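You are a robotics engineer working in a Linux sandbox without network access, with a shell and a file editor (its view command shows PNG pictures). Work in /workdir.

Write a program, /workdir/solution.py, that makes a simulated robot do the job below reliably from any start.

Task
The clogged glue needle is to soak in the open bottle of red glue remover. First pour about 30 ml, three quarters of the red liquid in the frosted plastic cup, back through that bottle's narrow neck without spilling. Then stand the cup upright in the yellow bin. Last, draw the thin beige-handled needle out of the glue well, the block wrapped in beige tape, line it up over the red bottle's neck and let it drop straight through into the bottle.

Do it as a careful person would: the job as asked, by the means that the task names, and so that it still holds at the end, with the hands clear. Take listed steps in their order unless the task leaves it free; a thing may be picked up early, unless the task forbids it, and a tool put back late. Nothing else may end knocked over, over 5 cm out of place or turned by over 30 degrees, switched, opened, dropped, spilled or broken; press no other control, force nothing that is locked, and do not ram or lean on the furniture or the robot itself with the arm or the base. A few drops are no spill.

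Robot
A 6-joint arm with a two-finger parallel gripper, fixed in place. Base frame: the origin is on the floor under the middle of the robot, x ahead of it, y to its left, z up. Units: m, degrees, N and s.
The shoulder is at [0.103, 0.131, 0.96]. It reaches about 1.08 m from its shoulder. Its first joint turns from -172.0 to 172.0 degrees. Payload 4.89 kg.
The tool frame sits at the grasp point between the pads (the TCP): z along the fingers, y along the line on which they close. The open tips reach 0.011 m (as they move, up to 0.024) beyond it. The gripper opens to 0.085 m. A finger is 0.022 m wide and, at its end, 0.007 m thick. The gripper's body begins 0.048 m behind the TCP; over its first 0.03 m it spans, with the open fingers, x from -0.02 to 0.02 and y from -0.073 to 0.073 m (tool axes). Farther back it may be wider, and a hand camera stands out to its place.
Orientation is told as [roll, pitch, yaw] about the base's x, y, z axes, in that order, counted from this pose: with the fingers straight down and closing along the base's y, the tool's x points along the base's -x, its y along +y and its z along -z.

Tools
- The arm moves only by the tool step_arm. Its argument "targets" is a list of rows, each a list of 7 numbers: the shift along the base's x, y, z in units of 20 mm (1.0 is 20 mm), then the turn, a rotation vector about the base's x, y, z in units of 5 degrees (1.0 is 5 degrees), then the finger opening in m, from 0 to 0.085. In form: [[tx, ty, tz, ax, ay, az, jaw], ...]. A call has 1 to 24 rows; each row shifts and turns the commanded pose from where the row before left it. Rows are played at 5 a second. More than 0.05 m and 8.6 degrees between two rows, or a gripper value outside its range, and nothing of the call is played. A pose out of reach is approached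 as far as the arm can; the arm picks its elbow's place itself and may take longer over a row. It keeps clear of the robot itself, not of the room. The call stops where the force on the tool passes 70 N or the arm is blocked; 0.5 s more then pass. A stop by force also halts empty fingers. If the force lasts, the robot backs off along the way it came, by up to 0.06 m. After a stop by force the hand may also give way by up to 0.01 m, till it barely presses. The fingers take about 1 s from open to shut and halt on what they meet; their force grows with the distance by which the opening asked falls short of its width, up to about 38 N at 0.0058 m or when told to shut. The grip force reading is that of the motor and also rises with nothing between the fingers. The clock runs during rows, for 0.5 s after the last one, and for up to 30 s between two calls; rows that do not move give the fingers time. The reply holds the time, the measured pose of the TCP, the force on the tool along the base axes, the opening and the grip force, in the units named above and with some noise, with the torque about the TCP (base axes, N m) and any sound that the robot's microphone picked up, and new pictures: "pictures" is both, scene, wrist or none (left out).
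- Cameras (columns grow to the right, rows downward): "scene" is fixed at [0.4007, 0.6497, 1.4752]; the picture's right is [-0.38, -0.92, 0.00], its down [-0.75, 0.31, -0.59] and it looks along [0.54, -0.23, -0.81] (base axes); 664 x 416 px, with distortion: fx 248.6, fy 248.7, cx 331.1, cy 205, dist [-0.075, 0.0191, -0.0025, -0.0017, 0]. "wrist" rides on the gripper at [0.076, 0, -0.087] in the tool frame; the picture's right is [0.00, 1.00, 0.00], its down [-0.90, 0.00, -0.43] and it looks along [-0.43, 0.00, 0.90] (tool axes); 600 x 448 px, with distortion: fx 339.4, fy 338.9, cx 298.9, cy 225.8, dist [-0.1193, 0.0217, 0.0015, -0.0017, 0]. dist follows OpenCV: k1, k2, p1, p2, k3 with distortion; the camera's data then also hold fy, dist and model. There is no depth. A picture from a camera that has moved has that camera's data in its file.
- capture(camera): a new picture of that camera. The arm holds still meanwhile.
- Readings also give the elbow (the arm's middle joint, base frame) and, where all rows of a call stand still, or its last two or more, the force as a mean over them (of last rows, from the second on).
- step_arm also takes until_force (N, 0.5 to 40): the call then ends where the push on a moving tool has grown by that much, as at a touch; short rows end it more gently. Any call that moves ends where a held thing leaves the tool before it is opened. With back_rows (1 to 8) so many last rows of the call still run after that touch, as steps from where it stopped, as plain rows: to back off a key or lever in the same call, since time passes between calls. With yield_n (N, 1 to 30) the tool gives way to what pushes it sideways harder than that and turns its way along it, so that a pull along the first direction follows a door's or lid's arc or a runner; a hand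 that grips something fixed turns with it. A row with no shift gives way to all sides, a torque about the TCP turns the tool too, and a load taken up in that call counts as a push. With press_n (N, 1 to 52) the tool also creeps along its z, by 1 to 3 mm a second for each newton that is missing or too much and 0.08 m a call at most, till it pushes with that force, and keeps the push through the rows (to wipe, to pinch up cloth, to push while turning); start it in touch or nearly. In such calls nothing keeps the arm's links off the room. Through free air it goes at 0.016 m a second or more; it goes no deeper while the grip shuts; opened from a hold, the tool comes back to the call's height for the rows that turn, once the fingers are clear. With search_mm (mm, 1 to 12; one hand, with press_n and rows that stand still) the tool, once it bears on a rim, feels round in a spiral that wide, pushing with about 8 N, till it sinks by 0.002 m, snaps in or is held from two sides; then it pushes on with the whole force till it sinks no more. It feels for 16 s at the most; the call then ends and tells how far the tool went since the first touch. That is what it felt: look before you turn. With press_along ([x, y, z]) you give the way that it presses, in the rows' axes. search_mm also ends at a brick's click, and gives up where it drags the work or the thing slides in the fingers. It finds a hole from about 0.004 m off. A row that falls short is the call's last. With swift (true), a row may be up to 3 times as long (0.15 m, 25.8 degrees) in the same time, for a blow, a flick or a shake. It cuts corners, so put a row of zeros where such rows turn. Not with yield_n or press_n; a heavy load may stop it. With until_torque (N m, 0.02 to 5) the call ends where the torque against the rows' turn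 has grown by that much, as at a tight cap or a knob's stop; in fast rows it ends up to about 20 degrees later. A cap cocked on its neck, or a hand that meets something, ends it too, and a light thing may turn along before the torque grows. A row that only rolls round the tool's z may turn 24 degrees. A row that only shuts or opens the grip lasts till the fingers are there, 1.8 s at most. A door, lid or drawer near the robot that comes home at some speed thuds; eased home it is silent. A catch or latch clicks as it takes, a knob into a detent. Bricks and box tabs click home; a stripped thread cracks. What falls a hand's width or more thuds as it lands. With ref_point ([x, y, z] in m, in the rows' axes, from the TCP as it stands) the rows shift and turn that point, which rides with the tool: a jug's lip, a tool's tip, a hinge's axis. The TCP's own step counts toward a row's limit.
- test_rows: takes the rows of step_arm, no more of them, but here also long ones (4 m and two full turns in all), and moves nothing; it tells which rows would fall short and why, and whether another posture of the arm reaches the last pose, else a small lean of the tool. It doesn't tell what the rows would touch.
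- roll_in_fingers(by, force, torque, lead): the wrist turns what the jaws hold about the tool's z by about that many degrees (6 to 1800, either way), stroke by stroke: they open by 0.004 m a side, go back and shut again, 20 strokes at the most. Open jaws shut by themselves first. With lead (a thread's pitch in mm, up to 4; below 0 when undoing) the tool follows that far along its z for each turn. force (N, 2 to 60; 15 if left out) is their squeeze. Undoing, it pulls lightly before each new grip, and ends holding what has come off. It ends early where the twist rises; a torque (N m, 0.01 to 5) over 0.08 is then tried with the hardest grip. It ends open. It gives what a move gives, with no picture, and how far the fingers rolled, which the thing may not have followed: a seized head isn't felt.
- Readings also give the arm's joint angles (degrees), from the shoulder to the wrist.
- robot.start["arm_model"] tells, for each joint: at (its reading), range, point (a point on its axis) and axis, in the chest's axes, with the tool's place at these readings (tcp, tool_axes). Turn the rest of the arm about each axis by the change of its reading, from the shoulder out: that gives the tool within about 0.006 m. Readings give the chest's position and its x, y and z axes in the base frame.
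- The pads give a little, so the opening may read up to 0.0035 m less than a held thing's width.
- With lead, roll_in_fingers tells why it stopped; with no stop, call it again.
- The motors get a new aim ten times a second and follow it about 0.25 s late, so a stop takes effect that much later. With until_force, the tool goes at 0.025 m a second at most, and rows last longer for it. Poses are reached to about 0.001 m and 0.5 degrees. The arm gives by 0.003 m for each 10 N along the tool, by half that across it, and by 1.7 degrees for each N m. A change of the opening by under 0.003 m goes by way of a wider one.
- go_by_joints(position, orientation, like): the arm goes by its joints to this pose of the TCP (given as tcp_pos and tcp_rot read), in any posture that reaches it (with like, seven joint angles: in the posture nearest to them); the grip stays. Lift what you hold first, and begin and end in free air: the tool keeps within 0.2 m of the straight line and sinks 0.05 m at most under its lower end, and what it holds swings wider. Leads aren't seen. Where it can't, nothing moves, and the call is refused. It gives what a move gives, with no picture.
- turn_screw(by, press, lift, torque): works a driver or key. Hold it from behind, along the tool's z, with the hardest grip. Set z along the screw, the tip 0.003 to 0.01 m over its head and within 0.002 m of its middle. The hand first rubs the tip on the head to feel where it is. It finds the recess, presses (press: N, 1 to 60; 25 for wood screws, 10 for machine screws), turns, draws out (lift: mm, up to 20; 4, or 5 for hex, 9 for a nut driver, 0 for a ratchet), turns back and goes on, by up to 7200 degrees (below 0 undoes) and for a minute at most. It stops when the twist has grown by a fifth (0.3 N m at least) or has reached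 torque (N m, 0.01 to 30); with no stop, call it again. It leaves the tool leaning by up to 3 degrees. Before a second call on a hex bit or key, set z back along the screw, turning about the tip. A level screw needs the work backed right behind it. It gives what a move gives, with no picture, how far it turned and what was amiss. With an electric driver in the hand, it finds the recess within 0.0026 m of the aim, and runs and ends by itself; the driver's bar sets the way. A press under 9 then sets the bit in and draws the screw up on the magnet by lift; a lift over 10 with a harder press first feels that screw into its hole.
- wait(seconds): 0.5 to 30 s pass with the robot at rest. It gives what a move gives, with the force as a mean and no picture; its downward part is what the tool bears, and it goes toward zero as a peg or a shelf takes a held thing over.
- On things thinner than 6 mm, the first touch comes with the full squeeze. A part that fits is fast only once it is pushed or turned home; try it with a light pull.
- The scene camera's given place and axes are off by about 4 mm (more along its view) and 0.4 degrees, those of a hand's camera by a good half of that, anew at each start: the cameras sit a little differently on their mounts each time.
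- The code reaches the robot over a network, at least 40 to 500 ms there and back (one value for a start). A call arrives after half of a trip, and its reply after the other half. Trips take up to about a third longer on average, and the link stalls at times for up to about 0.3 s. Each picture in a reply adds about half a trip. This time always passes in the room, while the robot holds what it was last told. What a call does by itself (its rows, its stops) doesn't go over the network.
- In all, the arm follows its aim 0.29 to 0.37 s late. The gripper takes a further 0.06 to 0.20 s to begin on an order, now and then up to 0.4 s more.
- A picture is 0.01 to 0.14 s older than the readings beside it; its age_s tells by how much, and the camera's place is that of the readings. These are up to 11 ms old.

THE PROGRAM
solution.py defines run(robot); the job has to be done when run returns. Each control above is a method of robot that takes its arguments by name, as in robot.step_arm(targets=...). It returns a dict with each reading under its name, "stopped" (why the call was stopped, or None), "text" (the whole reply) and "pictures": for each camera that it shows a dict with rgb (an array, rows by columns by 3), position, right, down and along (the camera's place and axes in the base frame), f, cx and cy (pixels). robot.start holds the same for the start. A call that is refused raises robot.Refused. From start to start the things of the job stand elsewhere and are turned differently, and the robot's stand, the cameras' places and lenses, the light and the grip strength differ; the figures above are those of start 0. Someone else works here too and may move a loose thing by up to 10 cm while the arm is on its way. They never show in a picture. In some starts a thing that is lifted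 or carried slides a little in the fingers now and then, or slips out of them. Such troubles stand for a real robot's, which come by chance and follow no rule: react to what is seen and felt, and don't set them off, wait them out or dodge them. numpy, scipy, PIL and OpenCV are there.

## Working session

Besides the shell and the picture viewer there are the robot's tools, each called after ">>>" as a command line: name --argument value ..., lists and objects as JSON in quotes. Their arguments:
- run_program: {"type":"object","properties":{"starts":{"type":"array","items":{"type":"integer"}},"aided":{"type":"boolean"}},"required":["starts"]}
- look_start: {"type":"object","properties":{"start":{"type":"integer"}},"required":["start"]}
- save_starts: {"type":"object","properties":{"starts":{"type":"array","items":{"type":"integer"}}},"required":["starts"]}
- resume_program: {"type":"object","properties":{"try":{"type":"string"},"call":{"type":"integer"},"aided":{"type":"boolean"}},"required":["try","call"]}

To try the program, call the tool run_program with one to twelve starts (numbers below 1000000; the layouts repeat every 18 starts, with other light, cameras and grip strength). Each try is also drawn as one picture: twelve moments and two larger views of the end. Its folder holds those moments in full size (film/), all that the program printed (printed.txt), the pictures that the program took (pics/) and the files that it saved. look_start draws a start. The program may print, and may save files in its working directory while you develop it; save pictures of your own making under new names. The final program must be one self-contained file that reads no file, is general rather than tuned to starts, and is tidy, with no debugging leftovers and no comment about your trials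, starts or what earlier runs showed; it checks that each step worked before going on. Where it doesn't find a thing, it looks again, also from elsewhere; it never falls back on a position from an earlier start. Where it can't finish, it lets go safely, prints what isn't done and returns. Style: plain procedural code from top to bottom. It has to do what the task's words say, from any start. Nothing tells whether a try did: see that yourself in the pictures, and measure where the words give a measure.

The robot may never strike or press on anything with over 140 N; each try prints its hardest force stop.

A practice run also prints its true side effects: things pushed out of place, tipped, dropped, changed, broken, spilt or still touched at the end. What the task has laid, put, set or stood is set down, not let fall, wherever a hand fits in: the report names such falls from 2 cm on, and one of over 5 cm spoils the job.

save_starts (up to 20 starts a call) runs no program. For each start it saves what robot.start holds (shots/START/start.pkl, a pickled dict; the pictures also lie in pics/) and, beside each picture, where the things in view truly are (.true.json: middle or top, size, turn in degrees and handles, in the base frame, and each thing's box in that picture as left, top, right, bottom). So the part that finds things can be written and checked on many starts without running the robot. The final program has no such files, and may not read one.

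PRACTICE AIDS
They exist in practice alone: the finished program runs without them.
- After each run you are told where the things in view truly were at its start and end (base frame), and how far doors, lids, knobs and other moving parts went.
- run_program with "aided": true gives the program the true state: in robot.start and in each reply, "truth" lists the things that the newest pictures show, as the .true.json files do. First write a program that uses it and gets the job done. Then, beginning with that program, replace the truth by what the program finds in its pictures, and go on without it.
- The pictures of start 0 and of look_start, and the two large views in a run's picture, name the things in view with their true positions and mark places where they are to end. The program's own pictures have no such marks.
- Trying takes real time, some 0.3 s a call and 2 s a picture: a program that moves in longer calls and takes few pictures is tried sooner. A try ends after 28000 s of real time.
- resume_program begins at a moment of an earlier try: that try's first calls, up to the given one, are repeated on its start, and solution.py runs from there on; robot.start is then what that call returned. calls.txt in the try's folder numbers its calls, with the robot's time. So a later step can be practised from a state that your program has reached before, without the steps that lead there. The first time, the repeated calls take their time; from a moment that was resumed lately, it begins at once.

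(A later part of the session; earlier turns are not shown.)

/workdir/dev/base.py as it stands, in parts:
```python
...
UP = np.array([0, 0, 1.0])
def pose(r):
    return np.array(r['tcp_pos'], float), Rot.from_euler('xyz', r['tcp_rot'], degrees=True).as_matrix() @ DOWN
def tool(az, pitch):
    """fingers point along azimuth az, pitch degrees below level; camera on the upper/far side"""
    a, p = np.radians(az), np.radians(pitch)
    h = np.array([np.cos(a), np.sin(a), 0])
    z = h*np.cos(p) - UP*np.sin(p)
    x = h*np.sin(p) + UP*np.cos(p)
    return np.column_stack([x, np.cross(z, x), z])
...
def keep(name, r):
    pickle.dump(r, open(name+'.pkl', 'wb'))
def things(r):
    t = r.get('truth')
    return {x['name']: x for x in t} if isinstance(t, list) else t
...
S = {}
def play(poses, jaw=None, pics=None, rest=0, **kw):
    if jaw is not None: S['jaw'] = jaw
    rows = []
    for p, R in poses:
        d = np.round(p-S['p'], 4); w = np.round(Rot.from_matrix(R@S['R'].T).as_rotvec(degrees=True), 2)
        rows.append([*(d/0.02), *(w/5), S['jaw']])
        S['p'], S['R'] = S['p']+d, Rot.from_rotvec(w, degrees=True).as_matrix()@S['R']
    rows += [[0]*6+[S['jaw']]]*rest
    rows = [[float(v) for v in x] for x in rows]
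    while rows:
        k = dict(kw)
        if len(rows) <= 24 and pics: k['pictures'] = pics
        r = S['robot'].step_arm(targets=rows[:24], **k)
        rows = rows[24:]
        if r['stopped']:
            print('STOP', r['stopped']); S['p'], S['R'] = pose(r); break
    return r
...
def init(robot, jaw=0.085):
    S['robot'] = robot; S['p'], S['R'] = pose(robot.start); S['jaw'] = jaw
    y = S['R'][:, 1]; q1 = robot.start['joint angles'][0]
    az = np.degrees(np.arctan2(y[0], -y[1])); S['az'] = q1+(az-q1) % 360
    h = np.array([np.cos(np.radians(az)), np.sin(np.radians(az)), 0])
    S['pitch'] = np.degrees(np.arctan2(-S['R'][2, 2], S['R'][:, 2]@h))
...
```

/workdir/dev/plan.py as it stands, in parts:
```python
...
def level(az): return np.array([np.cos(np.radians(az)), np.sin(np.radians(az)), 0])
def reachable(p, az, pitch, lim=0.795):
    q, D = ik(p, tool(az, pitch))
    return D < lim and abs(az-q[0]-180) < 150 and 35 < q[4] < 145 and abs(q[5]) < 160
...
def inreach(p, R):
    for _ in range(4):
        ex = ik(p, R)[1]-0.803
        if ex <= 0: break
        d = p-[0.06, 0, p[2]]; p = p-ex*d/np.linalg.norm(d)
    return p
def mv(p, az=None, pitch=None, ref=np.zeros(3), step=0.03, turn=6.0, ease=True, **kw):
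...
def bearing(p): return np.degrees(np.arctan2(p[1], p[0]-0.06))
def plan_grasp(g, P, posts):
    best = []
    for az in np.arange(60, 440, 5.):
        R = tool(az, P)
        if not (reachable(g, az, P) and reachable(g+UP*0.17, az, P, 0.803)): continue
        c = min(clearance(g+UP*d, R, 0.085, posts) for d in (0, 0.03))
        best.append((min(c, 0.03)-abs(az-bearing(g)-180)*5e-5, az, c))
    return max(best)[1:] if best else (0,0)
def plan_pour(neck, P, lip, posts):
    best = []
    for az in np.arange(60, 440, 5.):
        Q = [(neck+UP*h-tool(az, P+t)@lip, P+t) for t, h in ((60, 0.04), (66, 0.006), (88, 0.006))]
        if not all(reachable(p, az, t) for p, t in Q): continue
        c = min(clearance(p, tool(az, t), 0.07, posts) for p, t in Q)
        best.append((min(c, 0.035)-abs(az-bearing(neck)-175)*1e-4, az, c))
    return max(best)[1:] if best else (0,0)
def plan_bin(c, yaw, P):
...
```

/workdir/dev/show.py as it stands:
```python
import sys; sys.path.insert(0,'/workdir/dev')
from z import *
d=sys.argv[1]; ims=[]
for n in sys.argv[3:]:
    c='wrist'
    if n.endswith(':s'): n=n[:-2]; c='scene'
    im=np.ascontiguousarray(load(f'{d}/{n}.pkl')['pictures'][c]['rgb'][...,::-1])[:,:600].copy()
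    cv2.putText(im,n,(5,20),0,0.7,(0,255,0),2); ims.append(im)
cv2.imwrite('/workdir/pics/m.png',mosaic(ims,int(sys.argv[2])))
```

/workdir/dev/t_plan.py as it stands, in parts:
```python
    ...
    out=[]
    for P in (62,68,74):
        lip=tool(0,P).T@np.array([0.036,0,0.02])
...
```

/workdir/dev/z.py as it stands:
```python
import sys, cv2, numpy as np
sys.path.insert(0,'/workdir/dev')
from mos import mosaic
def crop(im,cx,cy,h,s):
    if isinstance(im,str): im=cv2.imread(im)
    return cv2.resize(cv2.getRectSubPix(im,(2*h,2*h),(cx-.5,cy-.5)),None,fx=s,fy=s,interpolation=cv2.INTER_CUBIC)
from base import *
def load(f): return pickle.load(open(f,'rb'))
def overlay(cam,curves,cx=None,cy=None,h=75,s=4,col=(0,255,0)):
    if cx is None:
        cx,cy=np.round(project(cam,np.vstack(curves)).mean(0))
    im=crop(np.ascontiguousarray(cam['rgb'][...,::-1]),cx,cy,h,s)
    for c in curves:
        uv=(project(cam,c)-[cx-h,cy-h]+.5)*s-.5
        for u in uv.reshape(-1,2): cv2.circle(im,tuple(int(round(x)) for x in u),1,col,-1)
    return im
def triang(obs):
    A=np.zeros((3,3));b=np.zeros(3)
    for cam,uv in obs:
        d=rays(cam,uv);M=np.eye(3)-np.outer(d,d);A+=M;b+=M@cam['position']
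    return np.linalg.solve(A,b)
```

```bash
cd /workdir; sed -i 's/lim=0.795/lim=0.806/; s/ex = ik(p, R)\[1\]-0.803/ex = ik(p, R)[1]-0.81/; s/P, 0.803)/P, 0.81)/' dev/plan.py; sed -i 's/(62,68,74)/(66,70,74)/' dev/t_plan.py; python3 dev/t_plan.py
cat > dev/e6.py <<'E'
TR={}
def see(name, r, what=None):
    if r['pictures']: keep(name, r)
    T=things(r) or {}
    TR.update(T)
    if what:
        p,R=pose(r); t=T.get(what)
        snd=[l for l in r['text'].split('\n') if 'sound' in l.lower() or 'hear' in l.lower()]
        print(name, r['clock'], 'w',r['gripper_width'],r['gripper_force'], ((R.T@(np.array(t['centre'])-p))*1000).round(0) if t else None, t and t['tilt'], *snd)
    return r
def cen(n): return np.array(TR[n].get('centre') or TR[n]['top'])
def view(t,az,pi,d,**k):
    R=tool(az,pi); return mv(t-R@np.array([-0.43,0,0.903])*d-R@np.array([0.076,0,-0.087]),az,pi,pics='wrist',rest=1,turn=8,step=0.04,**k)
def run(robot):
    init(robot); C='frosted plastic cup'; B='glue remover bottle'; N='glue needle'
    for i,b in enumerate((15,45,70)):
        see('s%d'%i,view(np.array([0.06,0,0.75])+level(b)*0.85,b+180,82,0.55))
    nd=cen(N); P=70
    fixed=[[*nd[:2],0.015,0.823],[*nd[:2],0.06,0.775],[*cen('glue bottle')[:2],0.028,0.876]]
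    for i in range(3):
        g=np.r_[cen(C)[:2],0.816]
        az,c=plan_grasp(g,P,fixed+[[*cen(B)[:2],0.024,0.883]])
        see('g0',mv(g+UP*0.13,az,P,turn=8,step=0.04,pics='wrist',rest=1))
        see('g1',mv(g+UP*0.05,pics='wrist',rest=1))
        if np.linalg.norm(cen(C)[:2]-g[:2])<0.003: break
        print('CUP MOVED',cen(C)-g); mv(g+UP*0.13)
    see('at',mv(g,step=0.012,pics='wrist',rest=1),C)
    see('closed',play([],jaw=0.06,rest=4,pics='wrist'),C)
    see('l1',mv(g+UP*0.02,step=0.006,pics='wrist',rest=1),C)
    see('l2',mv(g+UP*0.17,step=0.02,pics='wrist',rest=1),C)
    lip=tool(0,P).T@np.array([0.036,0,0.022]); neck=np.r_[cen(B)[:2],0.883]
    az2,c=plan_pour(neck,P,lip,fixed)
    see('l3',mv(neck+UP*0.1,az2,P+30,turn=5,step=0.025,pics='wrist',rest=1),C)
    see('l4',mv(neck+UP*0.06,az2,P+56,ref=lip,turn=4,step=0.02,pics='wrist',rest=1),C)
    see('l5',mv(neck+UP*0.02,az2,P+60,ref=lip,turn=4,step=0.02,pics='wrist',rest=1),C)
    print('bottle moved',(cen(B)-neck)[:2])
    mv(neck+UP*0.06,az2,P+56,ref=lip,turn=4,step=0.02)
    mv(neck+UP*0.1,az2,P,turn=4,step=0.02)
    bc=cen('reject bin'); yaw=TR['reject bin']['yaw']; k,az3,a,b=plan_bin(bc,yaw,P)
    p=np.r_[bc[:2],0.82]+level(yaw+90)*a+level(az3)*b
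    see('b0',mv(p+UP*0.17,az3,P,turn=6,pics='wrist',rest=1),C)
    print('bin moved',(cen('reject bin')-bc)[:2],TR['reject bin']['yaw']-yaw); p[:2]+=(cen('reject bin')-bc)[:2]; mv(p+UP*0.15)
    see('b1',mv(p+UP*0.02,step=0.02,pics='wrist',rest=1),C)
    see('b2',mv(p-UP*0.015,step=0.002,ease=False,until_force=3,pics='wrist'),C)
    play([],jaw=0.085,rest=3)
    see('b3',mv(p+UP*0.15,step=0.02,pics='wrist',rest=1))
    nd=cen(N); top=nd+UP*0.02
    for i,(az,pi) in enumerate(((165,100),(285,100),(225,105))):
        see('n%d'%i,view(top,az,pi,0.24))
    nd=cen(N); ax=UP*np.cos(np.radians(15))+level(50)*np.sin(np.radians(15)); g=nd+ax*0.027
    see('n3',mv(g+ax*0.04,230,105,pics='wrist',rest=1,jaw=0.03),N)
    see('n4',mv(g,step=0.01,pics='wrist',rest=1),N)
    see('n5',play([],jaw=0.0,rest=5,pics='wrist'),N)
    see('n6',mv(g+ax*0.05,step=0.008,pics='wrist',rest=1),N)
    see('n7',mv(g+UP*0.17,230,120,pics='wrist',rest=1),N)
    neck=np.r_[cen(B)[:2],0.883]; az=bearing(neck)+175
    see('n8',mv(neck+UP*0.1,az,120,pics='wrist',rest=1),N)
    print('bottle moved',(cen(B)-neck)[:2]); neck=np.r_[cen(B)[:2],0.883]
    see('n9',mv(neck+UP*0.07,pics='wrist',rest=1),N)
    see('n10',mv(neck+UP*0.045,step=0.008,pics='wrist',rest=1),N)
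    see('n11',play([],jaw=0.02,rest=5,pics='wrist'),N)
    see('n12',mv(neck+UP*0.1,jaw=0.085,pics='wrist',rest=1),N)
E
cat dev/base.py dev/plan.py dev/e6.py > solution.py
```

```text
0 0.8 -26.0 235/32 230/117 334/11 | 235/32 230/115 334/17 | 235/32 230/113 154/21
1 0.82 -57.0 290/76 190/23 303/11 | 285/71 185/27 303/17 | 270/57 180/33 123/21
2 0.73 -68.0 170/107 240/156 292/11 | 315/112 240/156 292/17 | 180/118 240/156 292/21
3 0.87 -37.0 245/66 245/236 323/11 | 245/66 245/232 323/17 | 245/66 245/230 323/21
4 0.82 -23.0 315/107 230/63 337/11 | 310/103 230/60 337/17 | 305/101 230/56 337/21
5 0.7 -67.0 330/131 245/168 113/11 | 330/129 245/168 293/17 | 325/131 245/166 293/21
6 0.71 -55.0 255/30 235/75 305/11 | 255/30 235/75 125/17 | 250/30 235/71 305/21
7 0.81 -134.0 240/112 235/187 46/11 | 240/113 235/186 46/17 | 240/113 235/184 226/21
8 0.69 -139.0 305/54 240/140 221/11 | 300/49 240/138 221/17 | 280/32 240/135 221/21
9 0.78 3.0 345/32 245/244 168/10 | 345/30 245/242 183/17 | 350/32 245/238 183/21
10 0.83 -13.0 245/79 230/37 332/10 | 245/79 230/37 332/15 | 245/79 230/37 332/20
11 0.77 -141.0 340/32 245/187 219/11 | 280/28 245/183 219/17 | 280/33 245/179 219/21
12 0.72 -51.0 260/33 235/117 309/11 | 260/32 235/117 309/17 | 265/34 235/117 309/21
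13 0.84 102.0 160/44 245/217 282/11 | 160/43 245/214 282/17 | 165/40 245/211 282/21
14 0.81 -133.0 245/51 245/210 47/11 | 245/60 245/207 47/17 | 245/69 245/205 227/21
15 0.81 34.0 285/74 245/170 34/11 | 265/82 245/165 34/17 | 245/65 245/159 214/21
16 0.92 -124.0 285/75 235/101 56/11 | 270/66 235/98 56/17 | 240/49 235/96 56/21
17 0.9 -30.0 305/64 0/0 330/11 | 300/67 240/180 330/17 | 295/65 240/178 330/21
```

>>> run_program --starts '[0,1,2,3,6,9]' --aided true

```text
start 0: the program ran to its end; ended at 113 s after 36 calls; force stops 0; side effects: none; picture: runs/012_start0/film.png
truly, at the start (base frame, m): frosted plastic cup middle [0.497, 0.601, 0.793], turned -27.0 degrees; glue remover bottle middle [0.568, 0.781, 0.816], turned -6.0 degrees; reject bin top [0.83, 0.198, 0.754], turned -26.0 degrees
truly, at the end (base frame, m): frosted plastic cup middle [0.824, 0.185, 0.797], turned 72.0 degrees; glue remover bottle middle [0.568, 0.781, 0.816], turned -6.0 degrees; lid middle [0.689, 0.617, 0.868], turned 115.0 degrees; lid middle [0.636, 0.849, 0.758], turned -45.0 degrees; glue bottle middle [0.689, 0.617, 0.811], turned 115.0 degrees; tank hull middle [0.314, 0.734, 0.759], turned 35.0 degrees; domed cream lid middle [0.76, 0.561, 0.779], turned -45.0 degrees; bag of spare wheels middle [0.805, 0.62, 0.754]; wheel dish middle [0.697, 0.515, 0.757], turned -45.0 degrees; hair tie middle [0.761, 0.558, 0.752]; tank hull middle [0.437, 0.463, 0.762], turned -58.0 degrees; hook dish middle [0.582, 0.424, 0.757], turned -45.0 degrees
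truly, parts that move: tweezer arm turns from 0 (shut) to 6 (open) degrees: -0 at the start, -0 to -0 on the way, -0 at the end
at 20.7 w 0.0853 0.1 [-9.  0. 21.] 0
closed 23.1 w 0.0664 29.9 [-8. -1. 23.] 0
l1 25.5 w 0.0655 22.9 [-8. -1. 24.] 0
l2 29.3 w 0.0655 22.2 [-8. -0. 24.] 0
l3 33.2 w 0.0655 23.3 [-8. -1. 24.] 30
l4 36.6 w 0.0655 23.2 [-8. -1. 23.] 56
l5 38.6 w 0.0655 22.8 [-8.  0. 24.] 60
bottle moved [0. 0.]
b0 54.1 w 0.0655 22.7 [-8. -1. 24.] 0
bin moved [0. 0.] 0.0
b1 58.8 w 0.0655 22.9 [-8.  0. 24.] 0
STOP stopped in row 11: the force on the tool changed by as much as was asked; the commanded pose now lies on the row's line, as far along as the tool got
b2 62.1 w 0.0655 23.0 [-8. -1. 24.] 0
n3 89.7 w 0.0296 0.1 [34.  1. 58.] 15
n4 92.3 w 0.0296 0.1 [14. -0. 24.] 15
n5 95.0 w 0.004 33.2 [14. -0. 24.] 14
n6 98.2 w 0.004 34.0 [14.  0. 24.] 14
n7 100.8 w 0.004 33.7 [14. -0. 25.] 1
n8 104.8 w 0.004 33.0 [14. -0. 24.] 1
bottle moved [0. 0.]
n9 106.4 w 0.004 33.5 [14.  0. 24.] 1
n10 108.8 w 0.004 32.8 [14. -0. 24.] 1
n11 111.2 w 0.0198 0.0 None None
n12 113.0 w 0.0846 0.0 None None

start 1: the program ran to its end; ended at 114 s after 38 calls; force stops 0; side effects: none; picture: runs/012_start1/film.png
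truly, at the start (base frame, m): frosted plastic cup middle [0.543, 0.652, 0.793], turned 138.0 degrees; glue remover bottle middle [0.742, 0.697, 0.816], turned -67.0 degrees; glue needle middle [0.583, 0.52, 0.788], turned -44.0 degrees
truly, at the end (base frame, m): frosted plastic cup middle [0.87, 0.188, 0.797], turned 156.0 degrees; glue remover bottle middle [0.742, 0.697, 0.816], turned -67.0 degrees; lid middle [0.69, 0.617, 0.868], turned 115.0 degrees; glue bottle middle [0.69, 0.617, 0.811], turned 115.0 degrees; domed cream lid middle [0.76, 0.56, 0.779], turned -45.0 degrees; bag of spare wheels middle [0.806, 0.619, 0.754]; lid middle [0.636, 0.849, 0.758], turned -45.0 degrees; wheel dish middle [0.697, 0.515, 0.757], turned -45.0 degrees; taped glue well middle [0.585, 0.514, 0.769], turned -45.0 degrees; taped flap dish middle [0.81, 0.466, 0.756], turned -45.0 degrees; plate dish middle [0.682, 0.422, 0.757], turned -45.0 degrees; black dipping cap middle [0.531, 0.493, 0.754], turned -45.0 degrees; hook dish middle [0.583, 0.424, 0.757], turned -45.0 degrees; masking tape middle [1.008, 0.484, 0.762], turned -45.0 degrees; hatch dish middle [0.711, 0.329, 0.757], turned -45.0 degrees; tank hull middle [0.437, 0.462, 0.762], turned -58.0 degrees
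truly, parts that move: tweezer arm turns from 0 (shut) to 6 (open) degrees: -0 at the start, -0 to -0 on the way, -0 at the end
at 23.2 w 0.0851 0.1 [-8.  0. 22.] 0
closed 25.9 w 0.0655 26.7 [-8.  1. 25.] 0
l1 28.1 w 0.0653 26.0 [-7. -0. 26.] 0
l2 31.7 w 0.0653 26.0 [-7.  0. 25.] 0
l3 40.2 w 0.0653 26.2 [-7. -0. 25.] 30
l4 43.4 w 0.0653 25.6 [-7. -0. 25.] 56
l5 45.2 w 0.0653 26.8 [-7. -0. 24.] 60
bottle moved [0. 0.]
b0 60.4 w 0.0653 26.3 [-7. -0. 25.] 0
bin moved [0. 0.] 0.0
b1 64.8 w 0.0653 25.6 [-9. -0. 25.] 0
STOP stopped in row 11: the force on the tool changed by as much as was asked; the commanded pose now lies on the row's line, as far along as the tool got
b2 67.7 w 0.0653 26.3 [-8.  0. 25.] 0
n3 92.6 w 0.0298 0.1 [33.  0. 56.] 15
n4 95.0 w 0.0298 0.1 [15.  1. 23.] 15
n5 97.4 w 0.004 38.9 [14. -0. 24.] 15
n6 100.4 w 0.004 38.7 [14. -0. 23.] 15
n7 102.8 w 0.004 39.2 [14.  0. 24.] 1
n8 106.4 w 0.004 38.9 [14.  0. 24.] 1
bottle moved [0. 0.]
n9 107.8 w 0.004 39.2 [14.  0. 24.] 1
n10 110.0 w 0.004 38.7 [15. -0. 24.] 1
n11 112.2 w 0.0198 0.1 None None
n12 113.8 w 0.0851 0.0 None None

start 2: the program ran to its end; ended at 119 s after 37 calls; force stops 0; side effects: none; picture: runs/012_start2/film.png
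truly, at the start (base frame, m): frosted plastic cup middle [0.42, 0.758, 0.793], turned -1.0 degrees; glue remover bottle middle [0.327, 0.582, 0.816], turned -80.0 degrees; reject bin top [0.775, 0.16, 0.754], turned -68.0 degrees; glue needle middle [0.512, 0.52, 0.788], turned -44.0 degrees
truly, at the end (base frame, m): frosted plastic cup middle [0.762, 0.154, 0.797], turned -18.0 degrees; glue remover bottle middle [0.327, 0.582, 0.816], turned -80.0 degrees; armour plate middle [0.394, 0.547, 0.751], turned 5.0 degrees; tank hull middle [0.366, 0.462, 0.762], turned -58.0 degrees; black dipping cap middle [0.46, 0.493, 0.754], turned -45.0 degrees; tank hull middle [0.244, 0.734, 0.759], turned 35.0 degrees; taped glue well middle [0.514, 0.514, 0.769], turned -45.0 degrees; lid middle [0.619, 0.617, 0.868], turned 115.0 degrees; tow hook middle [0.51, 0.455, 0.754], turned -6.0 degrees; tow hook middle [0.513, 0.45, 0.754], turned 5.0 degrees; tow hook middle [0.519, 0.453, 0.754], turned 46.0 degrees; tow hook middle [0.524, 0.452, 0.754], turned -58.0 degrees; hook dish middle [0.512, 0.424, 0.757], turned -45.0 degrees; tweezer arm middle [0.446, 0.364, 0.757], turned to -0.0 degrees (shut 0.0, open 6.0); steel tweezers middle [0.453, 0.367, 0.757], turned 123.0 degrees; glue bottle middle [0.619, 0.617, 0.811], turned 115.0 degrees
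truly, parts that move: tweezer arm turns from 0 (shut) to 6 (open) degrees: -0 at the start, -0 to -0 on the way, -0 at the end; counting scale tare button slides from 0 (shut) to 2 (open) mm: -0 at the start, -0 to -0 on the way, -0 at the end
at 21.5 w 0.0852 0.0 [-9.  1. 22.] 0
closed 24.6 w 0.0668 22.8 [-9. -0. 24.] 0
l1 27.1 w 0.0665 21.5 [-9. -0. 24.] 0
l2 30.7 w 0.0665 21.8 [-9. -1. 24.] 0
l3 38.1 w 0.0665 23.1 [-10.  -1.  24.] 29
l4 41.6 w 0.0665 24.3 [-10.  -0.  24.] 55
l5 43.7 w 0.0665 23.8 [-10.  -1.  24.] 59
bottle moved [0. 0.]
b0 59.8 w 0.0653 21.1 [-7.  0. 20.] 1
bin moved [0. 0.] 0.0
b1 64.5 w 0.0653 20.8 [-8.  0. 19.] 1
STOP stopped in row 13: the force on the tool changed by as much as was asked; the commanded pose now lies on the row's line, as far along as the tool got
b2 68.1 w 0.0653 21.5 [-8. -0. 19.] 1
n3 94.8 w 0.0301 0.0 [34. -0. 59.] 15
n4 97.5 w 0.0301 0.1 [13. -0. 24.] 15
n5 100.5 w 0.004 37.1 [14. -0. 24.] 15
n6 103.8 w 0.004 37.2 [14.  0. 25.] 15
n7 106.5 w 0.004 37.1 [13.  0. 24.] 1
n8 110.0 w 0.0038 36.9 [14.  0. 24.] 0
bottle moved [0. 0.]
n9 111.6 w 0.0038 37.0 [15. -0. 24.] 0
n10 114.1 w 0.0038 37.1 [15. -0. 25.] 0
n11 116.8 w 0.0199 0.0 None None
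n12 118.6 w 0.085 0.0 None None

start 3: the program ran to its end; ended at 108 s after 36 calls; force stops 0; side effects: none; picture: runs/012_start3/film.png
truly, at the start (base frame, m): frosted plastic cup middle [0.366, 0.604, 0.793], turned 112.0 degrees; glue remover bottle middle [0.344, 0.834, 0.816], turned -163.0 degrees; reject bin top [0.907, 0.219, 0.754], turned -37.0 degrees; glue needle middle [0.512, 0.52, 0.788], turned -44.0 degrees; tweezer arm middle [0.446, 0.364, 0.757], turned to -0.0 degrees (shut 0.0, open 6.0); steel tweezers middle [0.453, 0.367, 0.757], turned 123.0 degrees; tank hull middle [0.366, 0.462, 0.762], turned -58.0 degrees
truly, at the end (base frame, m): frosted plastic cup middle [0.899, 0.206, 0.797], turned -170.0 degrees; glue remover bottle middle [0.344, 0.834, 0.816], turned -163.0 degrees; reject bin top [0.907, 0.219, 0.754], turned -37.0 degrees; tank hull middle [0.244, 0.734, 0.759], turned 35.0 degrees; lid middle [0.566, 0.849, 0.758], turned -45.0 degrees; lid middle [0.619, 0.617, 0.868], turned 115.0 degrees; glue bottle middle [0.619, 0.617, 0.811], turned 115.0 degrees; taped glue well middle [0.514, 0.514, 0.769], turned -45.0 degrees; black dipping cap middle [0.46, 0.493, 0.754], turned -45.0 degrees; tank hull middle [0.366, 0.462, 0.762], turned -58.0 degrees; dial middle [0.198, 1.202, 0.798], turned to 0.0 degrees (shut 0.0, open 355.0)
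truly, parts that move: tweezer arm turns from 0 (shut) to 6 (open) degrees: -0 at the start, -0 to -0 on the way, -0 at the end; dial turns from 0 (shut) to 355 (open) degrees: 0 at the start, 0 to 0 on the way, 0 at the end; counting scale tare button slides from 0 (shut) to 2 (open) mm: -0 at the start, -0 to -0 on the way, -0 at the end
at 19.7 w 0.0853 0.1 [-8. -0. 22.] 0
closed 21.8 w 0.0679 27.0 [-8. -1. 24.] 0
l1 24.0 w 0.0679 21.5 [-8.  0. 24.] 0
l2 27.3 w 0.0679 21.6 [-8. -0. 25.] 0
l3 31.3 w 0.0679 21.4 [-8. -0. 25.] 30
l4 34.4 w 0.0679 21.6 [-8. -0. 25.] 56
l5 36.2 w 0.0679 22.0 [-8. -1. 25.] 60
bottle moved [0. 0.]
b0 53.3 w 0.0677 21.4 [-7.  0. 24.] 0
bin moved [0. 0.] 0.0
b1 57.5 w 0.0677 20.7 [-7. -0. 24.] 0
STOP stopped in row 11: the force on the tool changed by as much as was asked; the commanded pose now lies on the row's line, as far along as the tool got
b2 60.4 w 0.0677 21.3 [-8. -0. 25.] 0
n3 85.9 w 0.0306 0.0 [32.  0. 58.] 15
n4 88.2 w 0.0306 0.2 [14.  0. 24.] 15
n5 90.8 w 0.0041 30.5 [13. -0. 24.] 15
n6 93.7 w 0.0041 30.6 [14. -0. 24.] 15
n7 96.1 w 0.0041 30.8 [13. -0. 25.] 0
n8 100.8 w 0.0041 30.0 [13.  0. 24.] 0
bottle moved [0. 0.]
n9 102.2 w 0.0041 30.4 [13.  0. 24.] 0
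n10 104.3 w 0.0041 30.2 [13.  0. 24.] 0
n11 106.5 w 0.0201 0.0 None None
n12 108.0 w 0.0849 0.2 None None

start 6: the program ran to its end; ended at 103 s after 35 calls; force stops 0; side effects: none; picture: runs/012_start6/film.png
truly, at the start (base frame, m): frosted plastic cup middle [0.334, 0.687, 0.793], turned -87.0 degrees; glue remover bottle middle [0.465, 0.677, 0.816], turned -77.0 degrees; reject bin top [0.728, 0.245, 0.756], turned -55.0 degrees; glue needle middle [0.512, 0.591, 0.788], turned -44.0 degrees; steel tweezers middle [0.453, 0.438, 0.757], turned 123.0 degrees; tweezer arm middle [0.446, 0.435, 0.757], turned to -0.0 degrees (shut 0.0, open 6.0)
truly, at the end (base frame, m): glue remover bottle middle [0.465, 0.677, 0.816], turned -77.0 degrees; lid middle [0.619, 0.687, 0.868], turned 115.0 degrees; taped glue well middle [0.514, 0.585, 0.769], turned -45.0 degrees; glue bottle middle [0.619, 0.687, 0.811], turned 115.0 degrees; black dipping cap middle [0.46, 0.564, 0.754], turned -45.0 degrees; spare wheel middle [0.587, 0.613, 0.751], turned -45.0 degrees; tank hull middle [0.366, 0.533, 0.762], turned -58.0 degrees; hatch cover middle [0.605, 0.591, 0.752], turned -5.0 degrees; hatch cover middle [0.6, 0.578, 0.752], turned -45.0 degrees; spare wheel middle [0.621, 0.613, 0.753], turned -45.0 degrees; hatch cover middle [0.618, 0.591, 0.755], turned 25.0 degrees; spare wheel middle [0.619, 0.591, 0.753], turned -45.0 degrees; hatch cover middle [0.614, 0.569, 0.755], turned 155.0 degrees; spare wheel middle [0.614, 0.57, 0.753], turned -45.0 degrees; wheel dish middle [0.627, 0.585, 0.757], turned -45.0 degrees; hook dish middle [0.512, 0.494, 0.757], turned -45.0 degrees
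truly, parts that move: tweezer arm turns from 0 (shut) to 6 (open) degrees: -0 at the start, -0 to -0 on the way, -0 at the end; counting scale tare button slides from 0 (shut) to 2 (open) mm: -0 at the start, -0 to -0 on the way, -0 at the end
at 19.9 w 0.0852 0.1 [-8.  0. 22.] 0
closed 22.1 w 0.069 22.8 [-8.  0. 24.] 0
l1 24.4 w 0.0686 21.7 [-8.  0. 24.] 0
l2 27.9 w 0.0686 21.3 [-7. -0. 24.] 0
l3 31.5 w 0.0686 21.3 [-8. -0. 24.] 30
l4 34.8 w 0.0686 21.4 [-7. -0. 24.] 56
l5 36.7 w 0.0686 21.1 [-7. -0. 25.] 60
bottle moved [0. 0.]
b0 51.9 w 0.0686 21.3 [-7.  0. 24.] 0
bin moved [0. 0.] 0.0
b1 56.5 w 0.0686 21.4 [-8.  0. 24.] 0
STOP stopped in row 10: the force on the tool changed by as much as was asked; the commanded pose now lies on the row's line, as far along as the tool got
b2 59.3 w 0.0686 21.3 [-8.  0. 24.] 0
n3 82.2 w 0.0303 0.0 [35. -1. 58.] 15
n4 84.7 w 0.0303 0.0 [14. -2. 24.] 15
n5 87.2 w 0.0042 25.2 [14. -0. 24.] 14
n6 90.4 w 0.0042 25.6 [15. -0. 23.] 14
n7 93.0 w 0.0042 24.9 [14. -0. 24.] 1
n8 95.4 w 0.0042 25.4 [14. -0. 24.] 1
bottle moved [0. 0.]
n9 96.9 w 0.0042 25.6 [15. -0. 24.] 1
n10 99.2 w 0.0042 25.6 [14. -0. 23.] 1
n11 101.4 w 0.0201 0.1 None None
n12 103.1 w 0.0848 0.1 None None

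start 9: the program ran to its end; ended at 112 s after 36 calls; force stops 0; side effects: none; picture: runs/012_start9/film.png
truly, at the start (base frame, m): frosted plastic cup middle [0.331, 0.827, 0.793], turned -167.0 degrees; glue remover bottle middle [0.381, 0.935, 0.816], turned -106.0 degrees; glue needle middle [0.476, 0.556, 0.788], turned -44.0 degrees; tweezer arm middle [0.41, 0.4, 0.757], turned to -0.0 degrees (shut 0.0, open 6.0); steel tweezers middle [0.417, 0.403, 0.757], turned 123.0 degrees
truly, at the end (base frame, m): frosted plastic cup middle [0.791, 0.279, 0.797], turned 29.0 degrees; glue remover bottle middle [0.381, 0.935, 0.816], turned -106.0 degrees; lid middle [0.53, 0.884, 0.758], turned -45.0 degrees; tank hull middle [0.208, 0.769, 0.759], turned 35.0 degrees; glue bottle middle [0.583, 0.652, 0.811], turned 115.0 degrees; dial middle [0.162, 1.238, 0.798], turned to 0.0 degrees (shut 0.0, open 355.0); curing timer middle [0.162, 1.238, 0.767], turned -35.0 degrees; taped glue well middle [0.477, 0.55, 0.769], turned -45.0 degrees
truly, parts that move: tweezer arm turns from 0 (shut) to 6 (open) degrees: -0 at the start, -0 to -0 on the way, -0 at the end; dial turns from 0 (shut) to 355 (open) degrees: 0 at the start, 0 to 0 on the way, 0 at the end; counting scale tare button slides from 0 (shut) to 2 (open) mm: -0 at the start, -0 to -0 on the way, -0 at the end
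at 21.5 w 0.0852 0.0 [-8.  0. 22.] 0
closed 23.5 w 0.0687 26.1 [-8.  0. 23.] 0
l1 25.7 w 0.0682 25.2 [-8.  0. 23.] 0
l2 29.2 w 0.0682 25.8 [-9.  0. 23.] 0
l3 37.7 w 0.068 24.0 [-5.  0. 18.] 28
l4 40.9 w 0.068 23.6 [-5. -0. 18.] 54
l5 43.3 w 0.068 20.5 [-1. -1. 15.] 55
bottle moved [0. 0.]
b0 59.0 w 0.068 20.1 [-1. -0. 15.] 6
bin moved [0. 0.] 0.0
b1 63.3 w 0.068 19.9 [-1.  0. 15.] 6
STOP stopped in row 15: the force on the tool changed by as much as was asked; the commanded pose now lies on the row's line, as far along as the tool got
b2 67.0 w 0.068 20.0 [-2. -0. 14.] 5
n3 89.4 w 0.0302 0.1 [34. -0. 58.] 15
n4 91.8 w 0.0302 0.0 [14. -0. 23.] 15
n5 94.1 w 0.0043 29.2 [14.  0. 24.] 15
n6 97.1 w 0.0034 29.2 [21. -0. 35.] 16
n7 99.5 w 0.0034 29.6 [21. -0. 36.] 1
n8 104.6 w 0.0034 29.4 [21. -0. 36.] 1
bottle moved [0. 0.]
n9 106.0 w 0.0034 29.0 [20. -0. 36.] 1
n10 108.2 w 0.0034 29.7 [21. -0. 36.] 1
n11 110.3 w 0.0199 0.1 None None
n12 111.9 w 0.0852 0.1 None None
```

```bash
cd /workdir; python3 dev/show.py runs/012_start9 3 g1 at l2 l3 l4 l5 b0 b1 b3; cp pics/m.png pics/m1.png;  python3 dev/show.py runs/012_start9 3 n0 n2 n3 n5 n6 n8 n10 n11 n12
```

```text
(no output)
```

View /workdir/pics/m1.png

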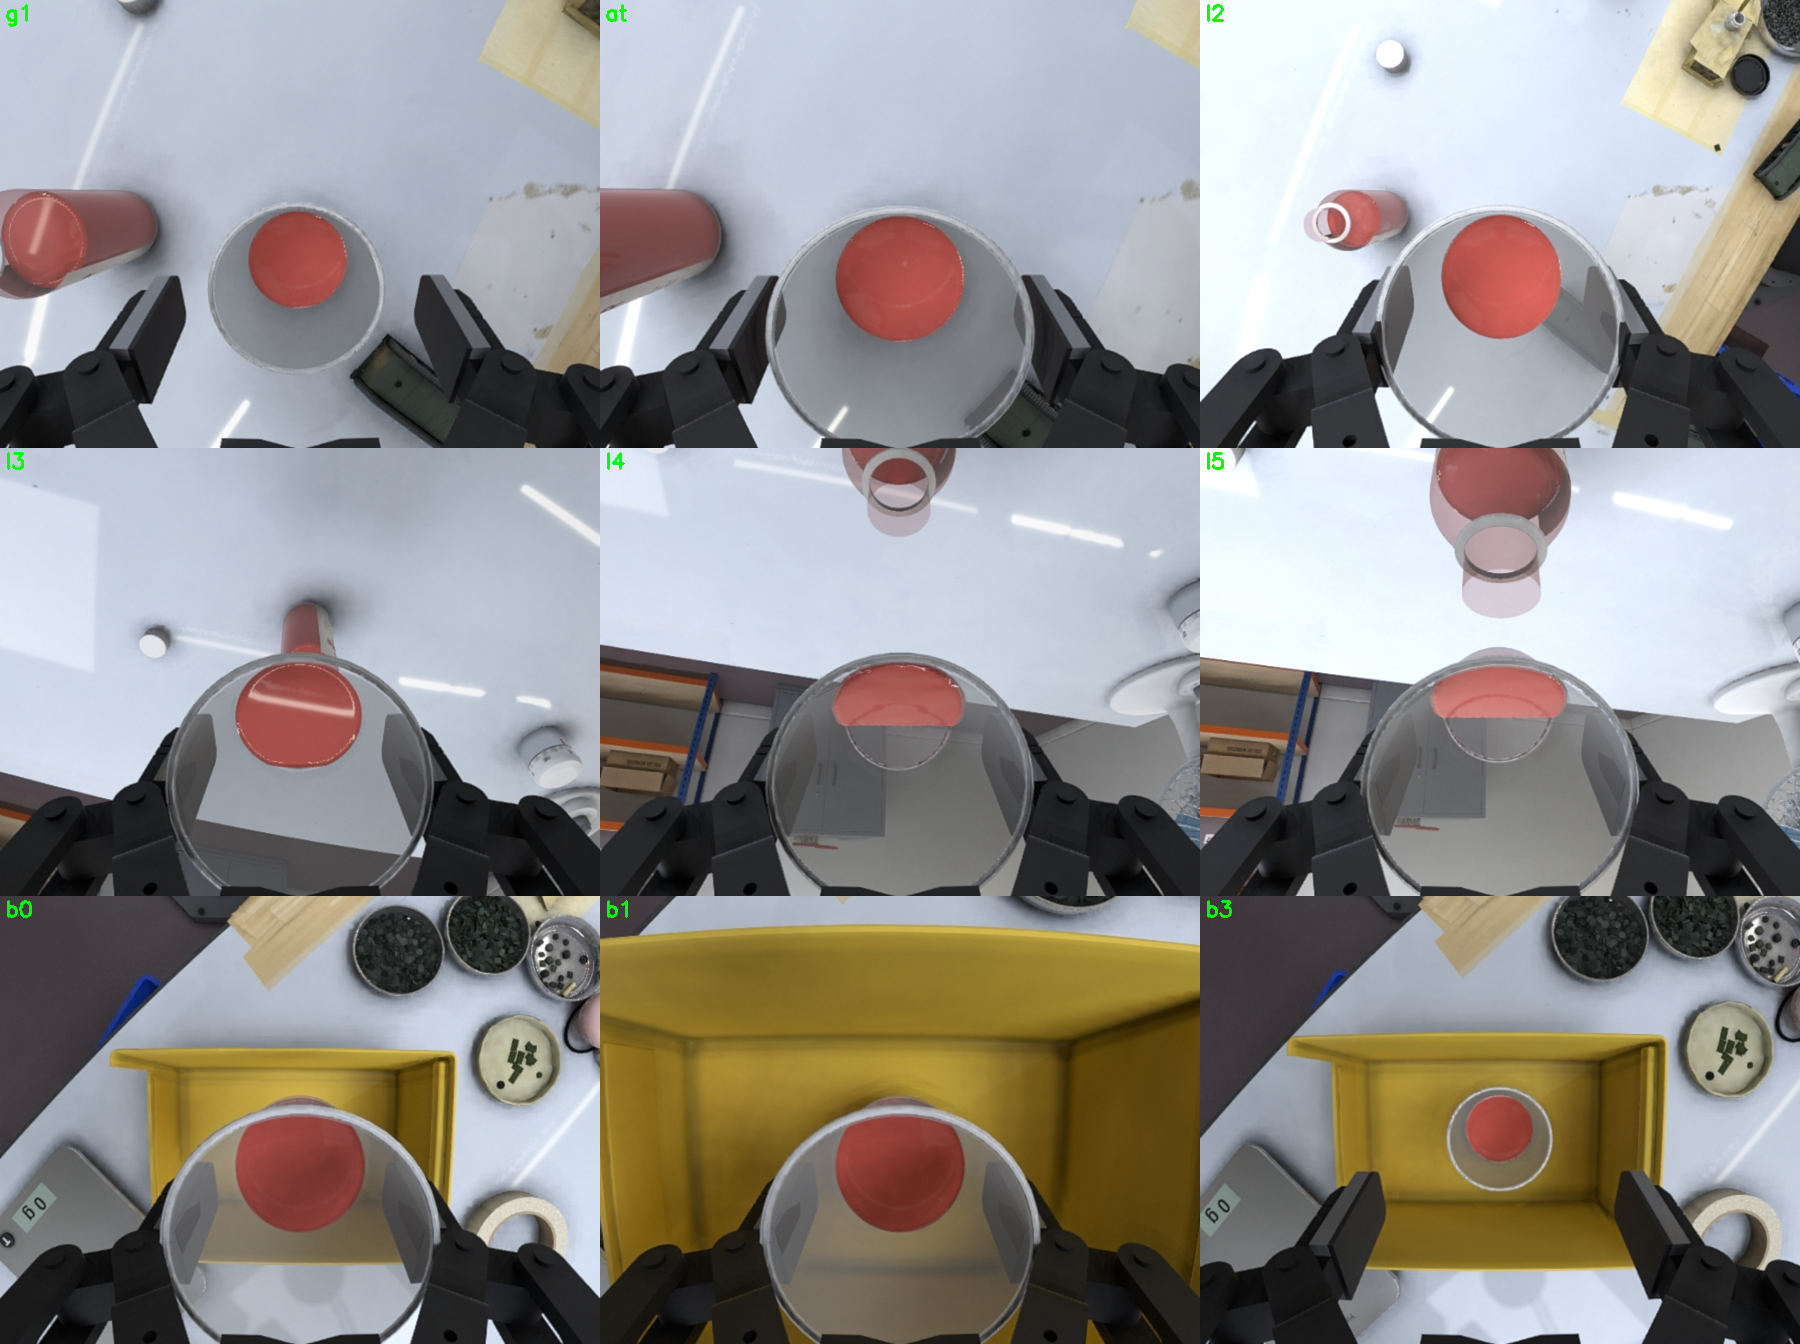

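View /workdir/pics/m.png

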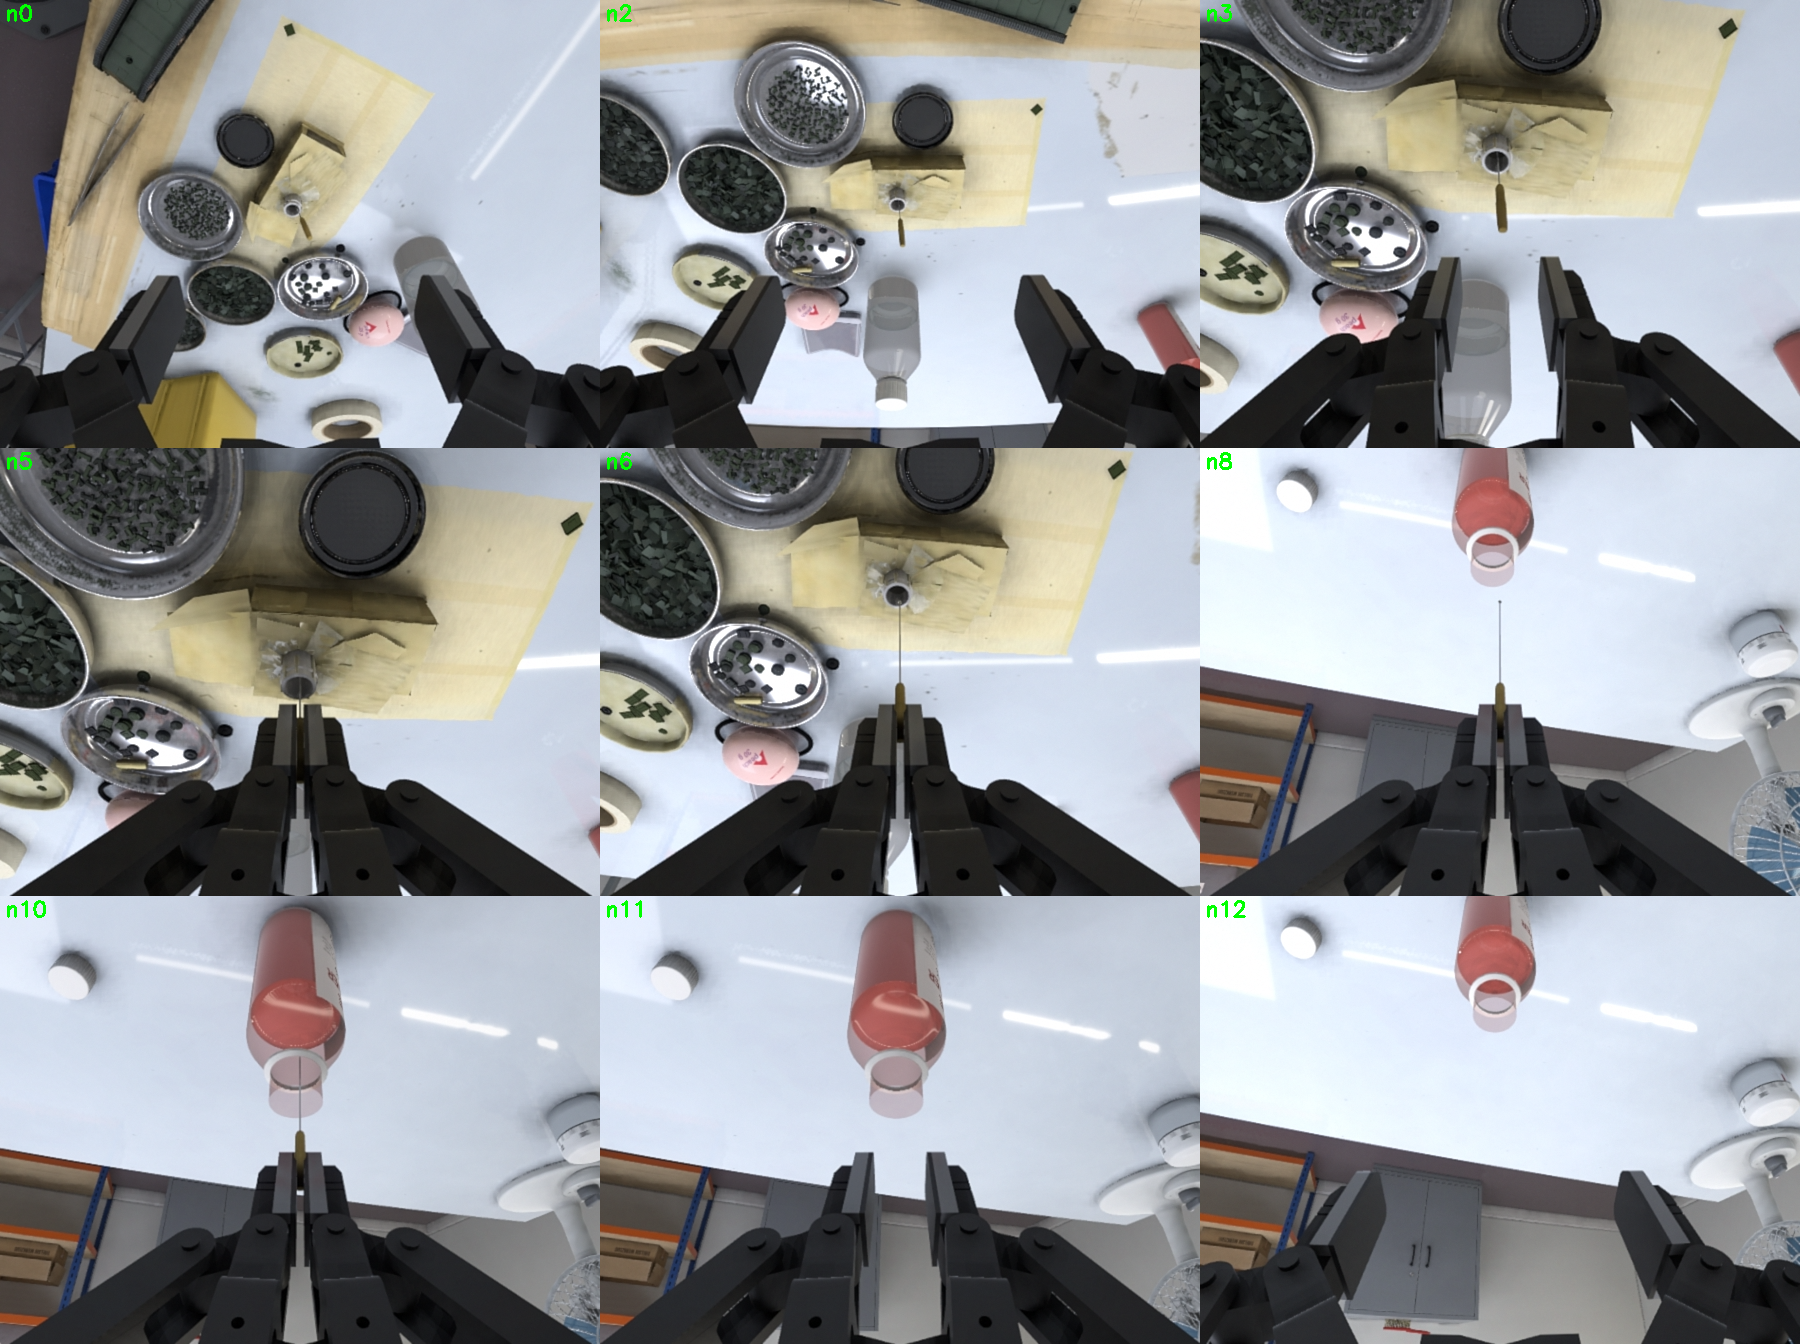

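```bash
cd /workdir; python3 - <<'E'
s=open('dev/e6.py').read()
s=s.replace("""        print(name, r['clock'], 'w',r['gripper_width'],r['gripper_force'], ((R.T@(np.array(t['centre'])-p))*1000).round(0) if t else None, t and t['tilt'], *snd)""",
"""        q=((R.T@(np.array(t['centre'])-p))*1000).round(0) if t else np.zeros(3)
        if name not in ('at','n3','n4','n5','closed','n11') and np.linalg.norm(q-S.get('q',0))>2.5 or snd: print(name, r['clock'], 'w',r['gripper_width'],r['gripper_force'], q, t and t['tilt'], *snd)
        S['q']=q""")
s=s.replace("print('bottle moved',(cen(B)-neck)[:2])","np.linalg.norm((cen(B)-neck)[:2])>0.002 and print('bottle moved',(cen(B)-neck)[:2])")
s=s.replace("print('bin moved',","np.linalg.norm((cen('reject bin')-bc)[:2])>0.002 and print('bin moved',")
open('dev/e6.py','w').write(s)
E
sed -i "s/print('STOP', r\['stopped'\]); S/print('STOP', r['stopped'][:45]); S/" dev/base.py
cat dev/base.py dev/plan.py dev/e6.py > solution.py; python3 -c "
import pickle;print(pickle.load(open('runs/012_start9/n11.pkl','rb'))['text'][:900])"
```

```text
clock: 110.3
tcp_pos: [0.38, 0.935, 0.9293]
tcp_rot: [0.0, -29.9, 65.8]
force: [-0.4, -0.1, 0.1]
mean force: [0.09, 0.03, -0.05]
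wrist_torque: [-0.01, -0.01, 0.02]
gripper_width: 0.0199
gripper_force: 0.1
joint angles: [63.0, 64.3, 0.0, 33.9, 128.0, 88.6, -2.5]
elbow: [0.2265, 0.3448, 1.1439]
joints allow a turn about the tool's z of: [170.0, -170.0]
chest position: [0.0, 0.0001, 0.9599]
chest axes: [[1.0, 0.0, 0.0], [0.0, 1.0, 0.0], [0.0, 0.0, 1.0]]
```

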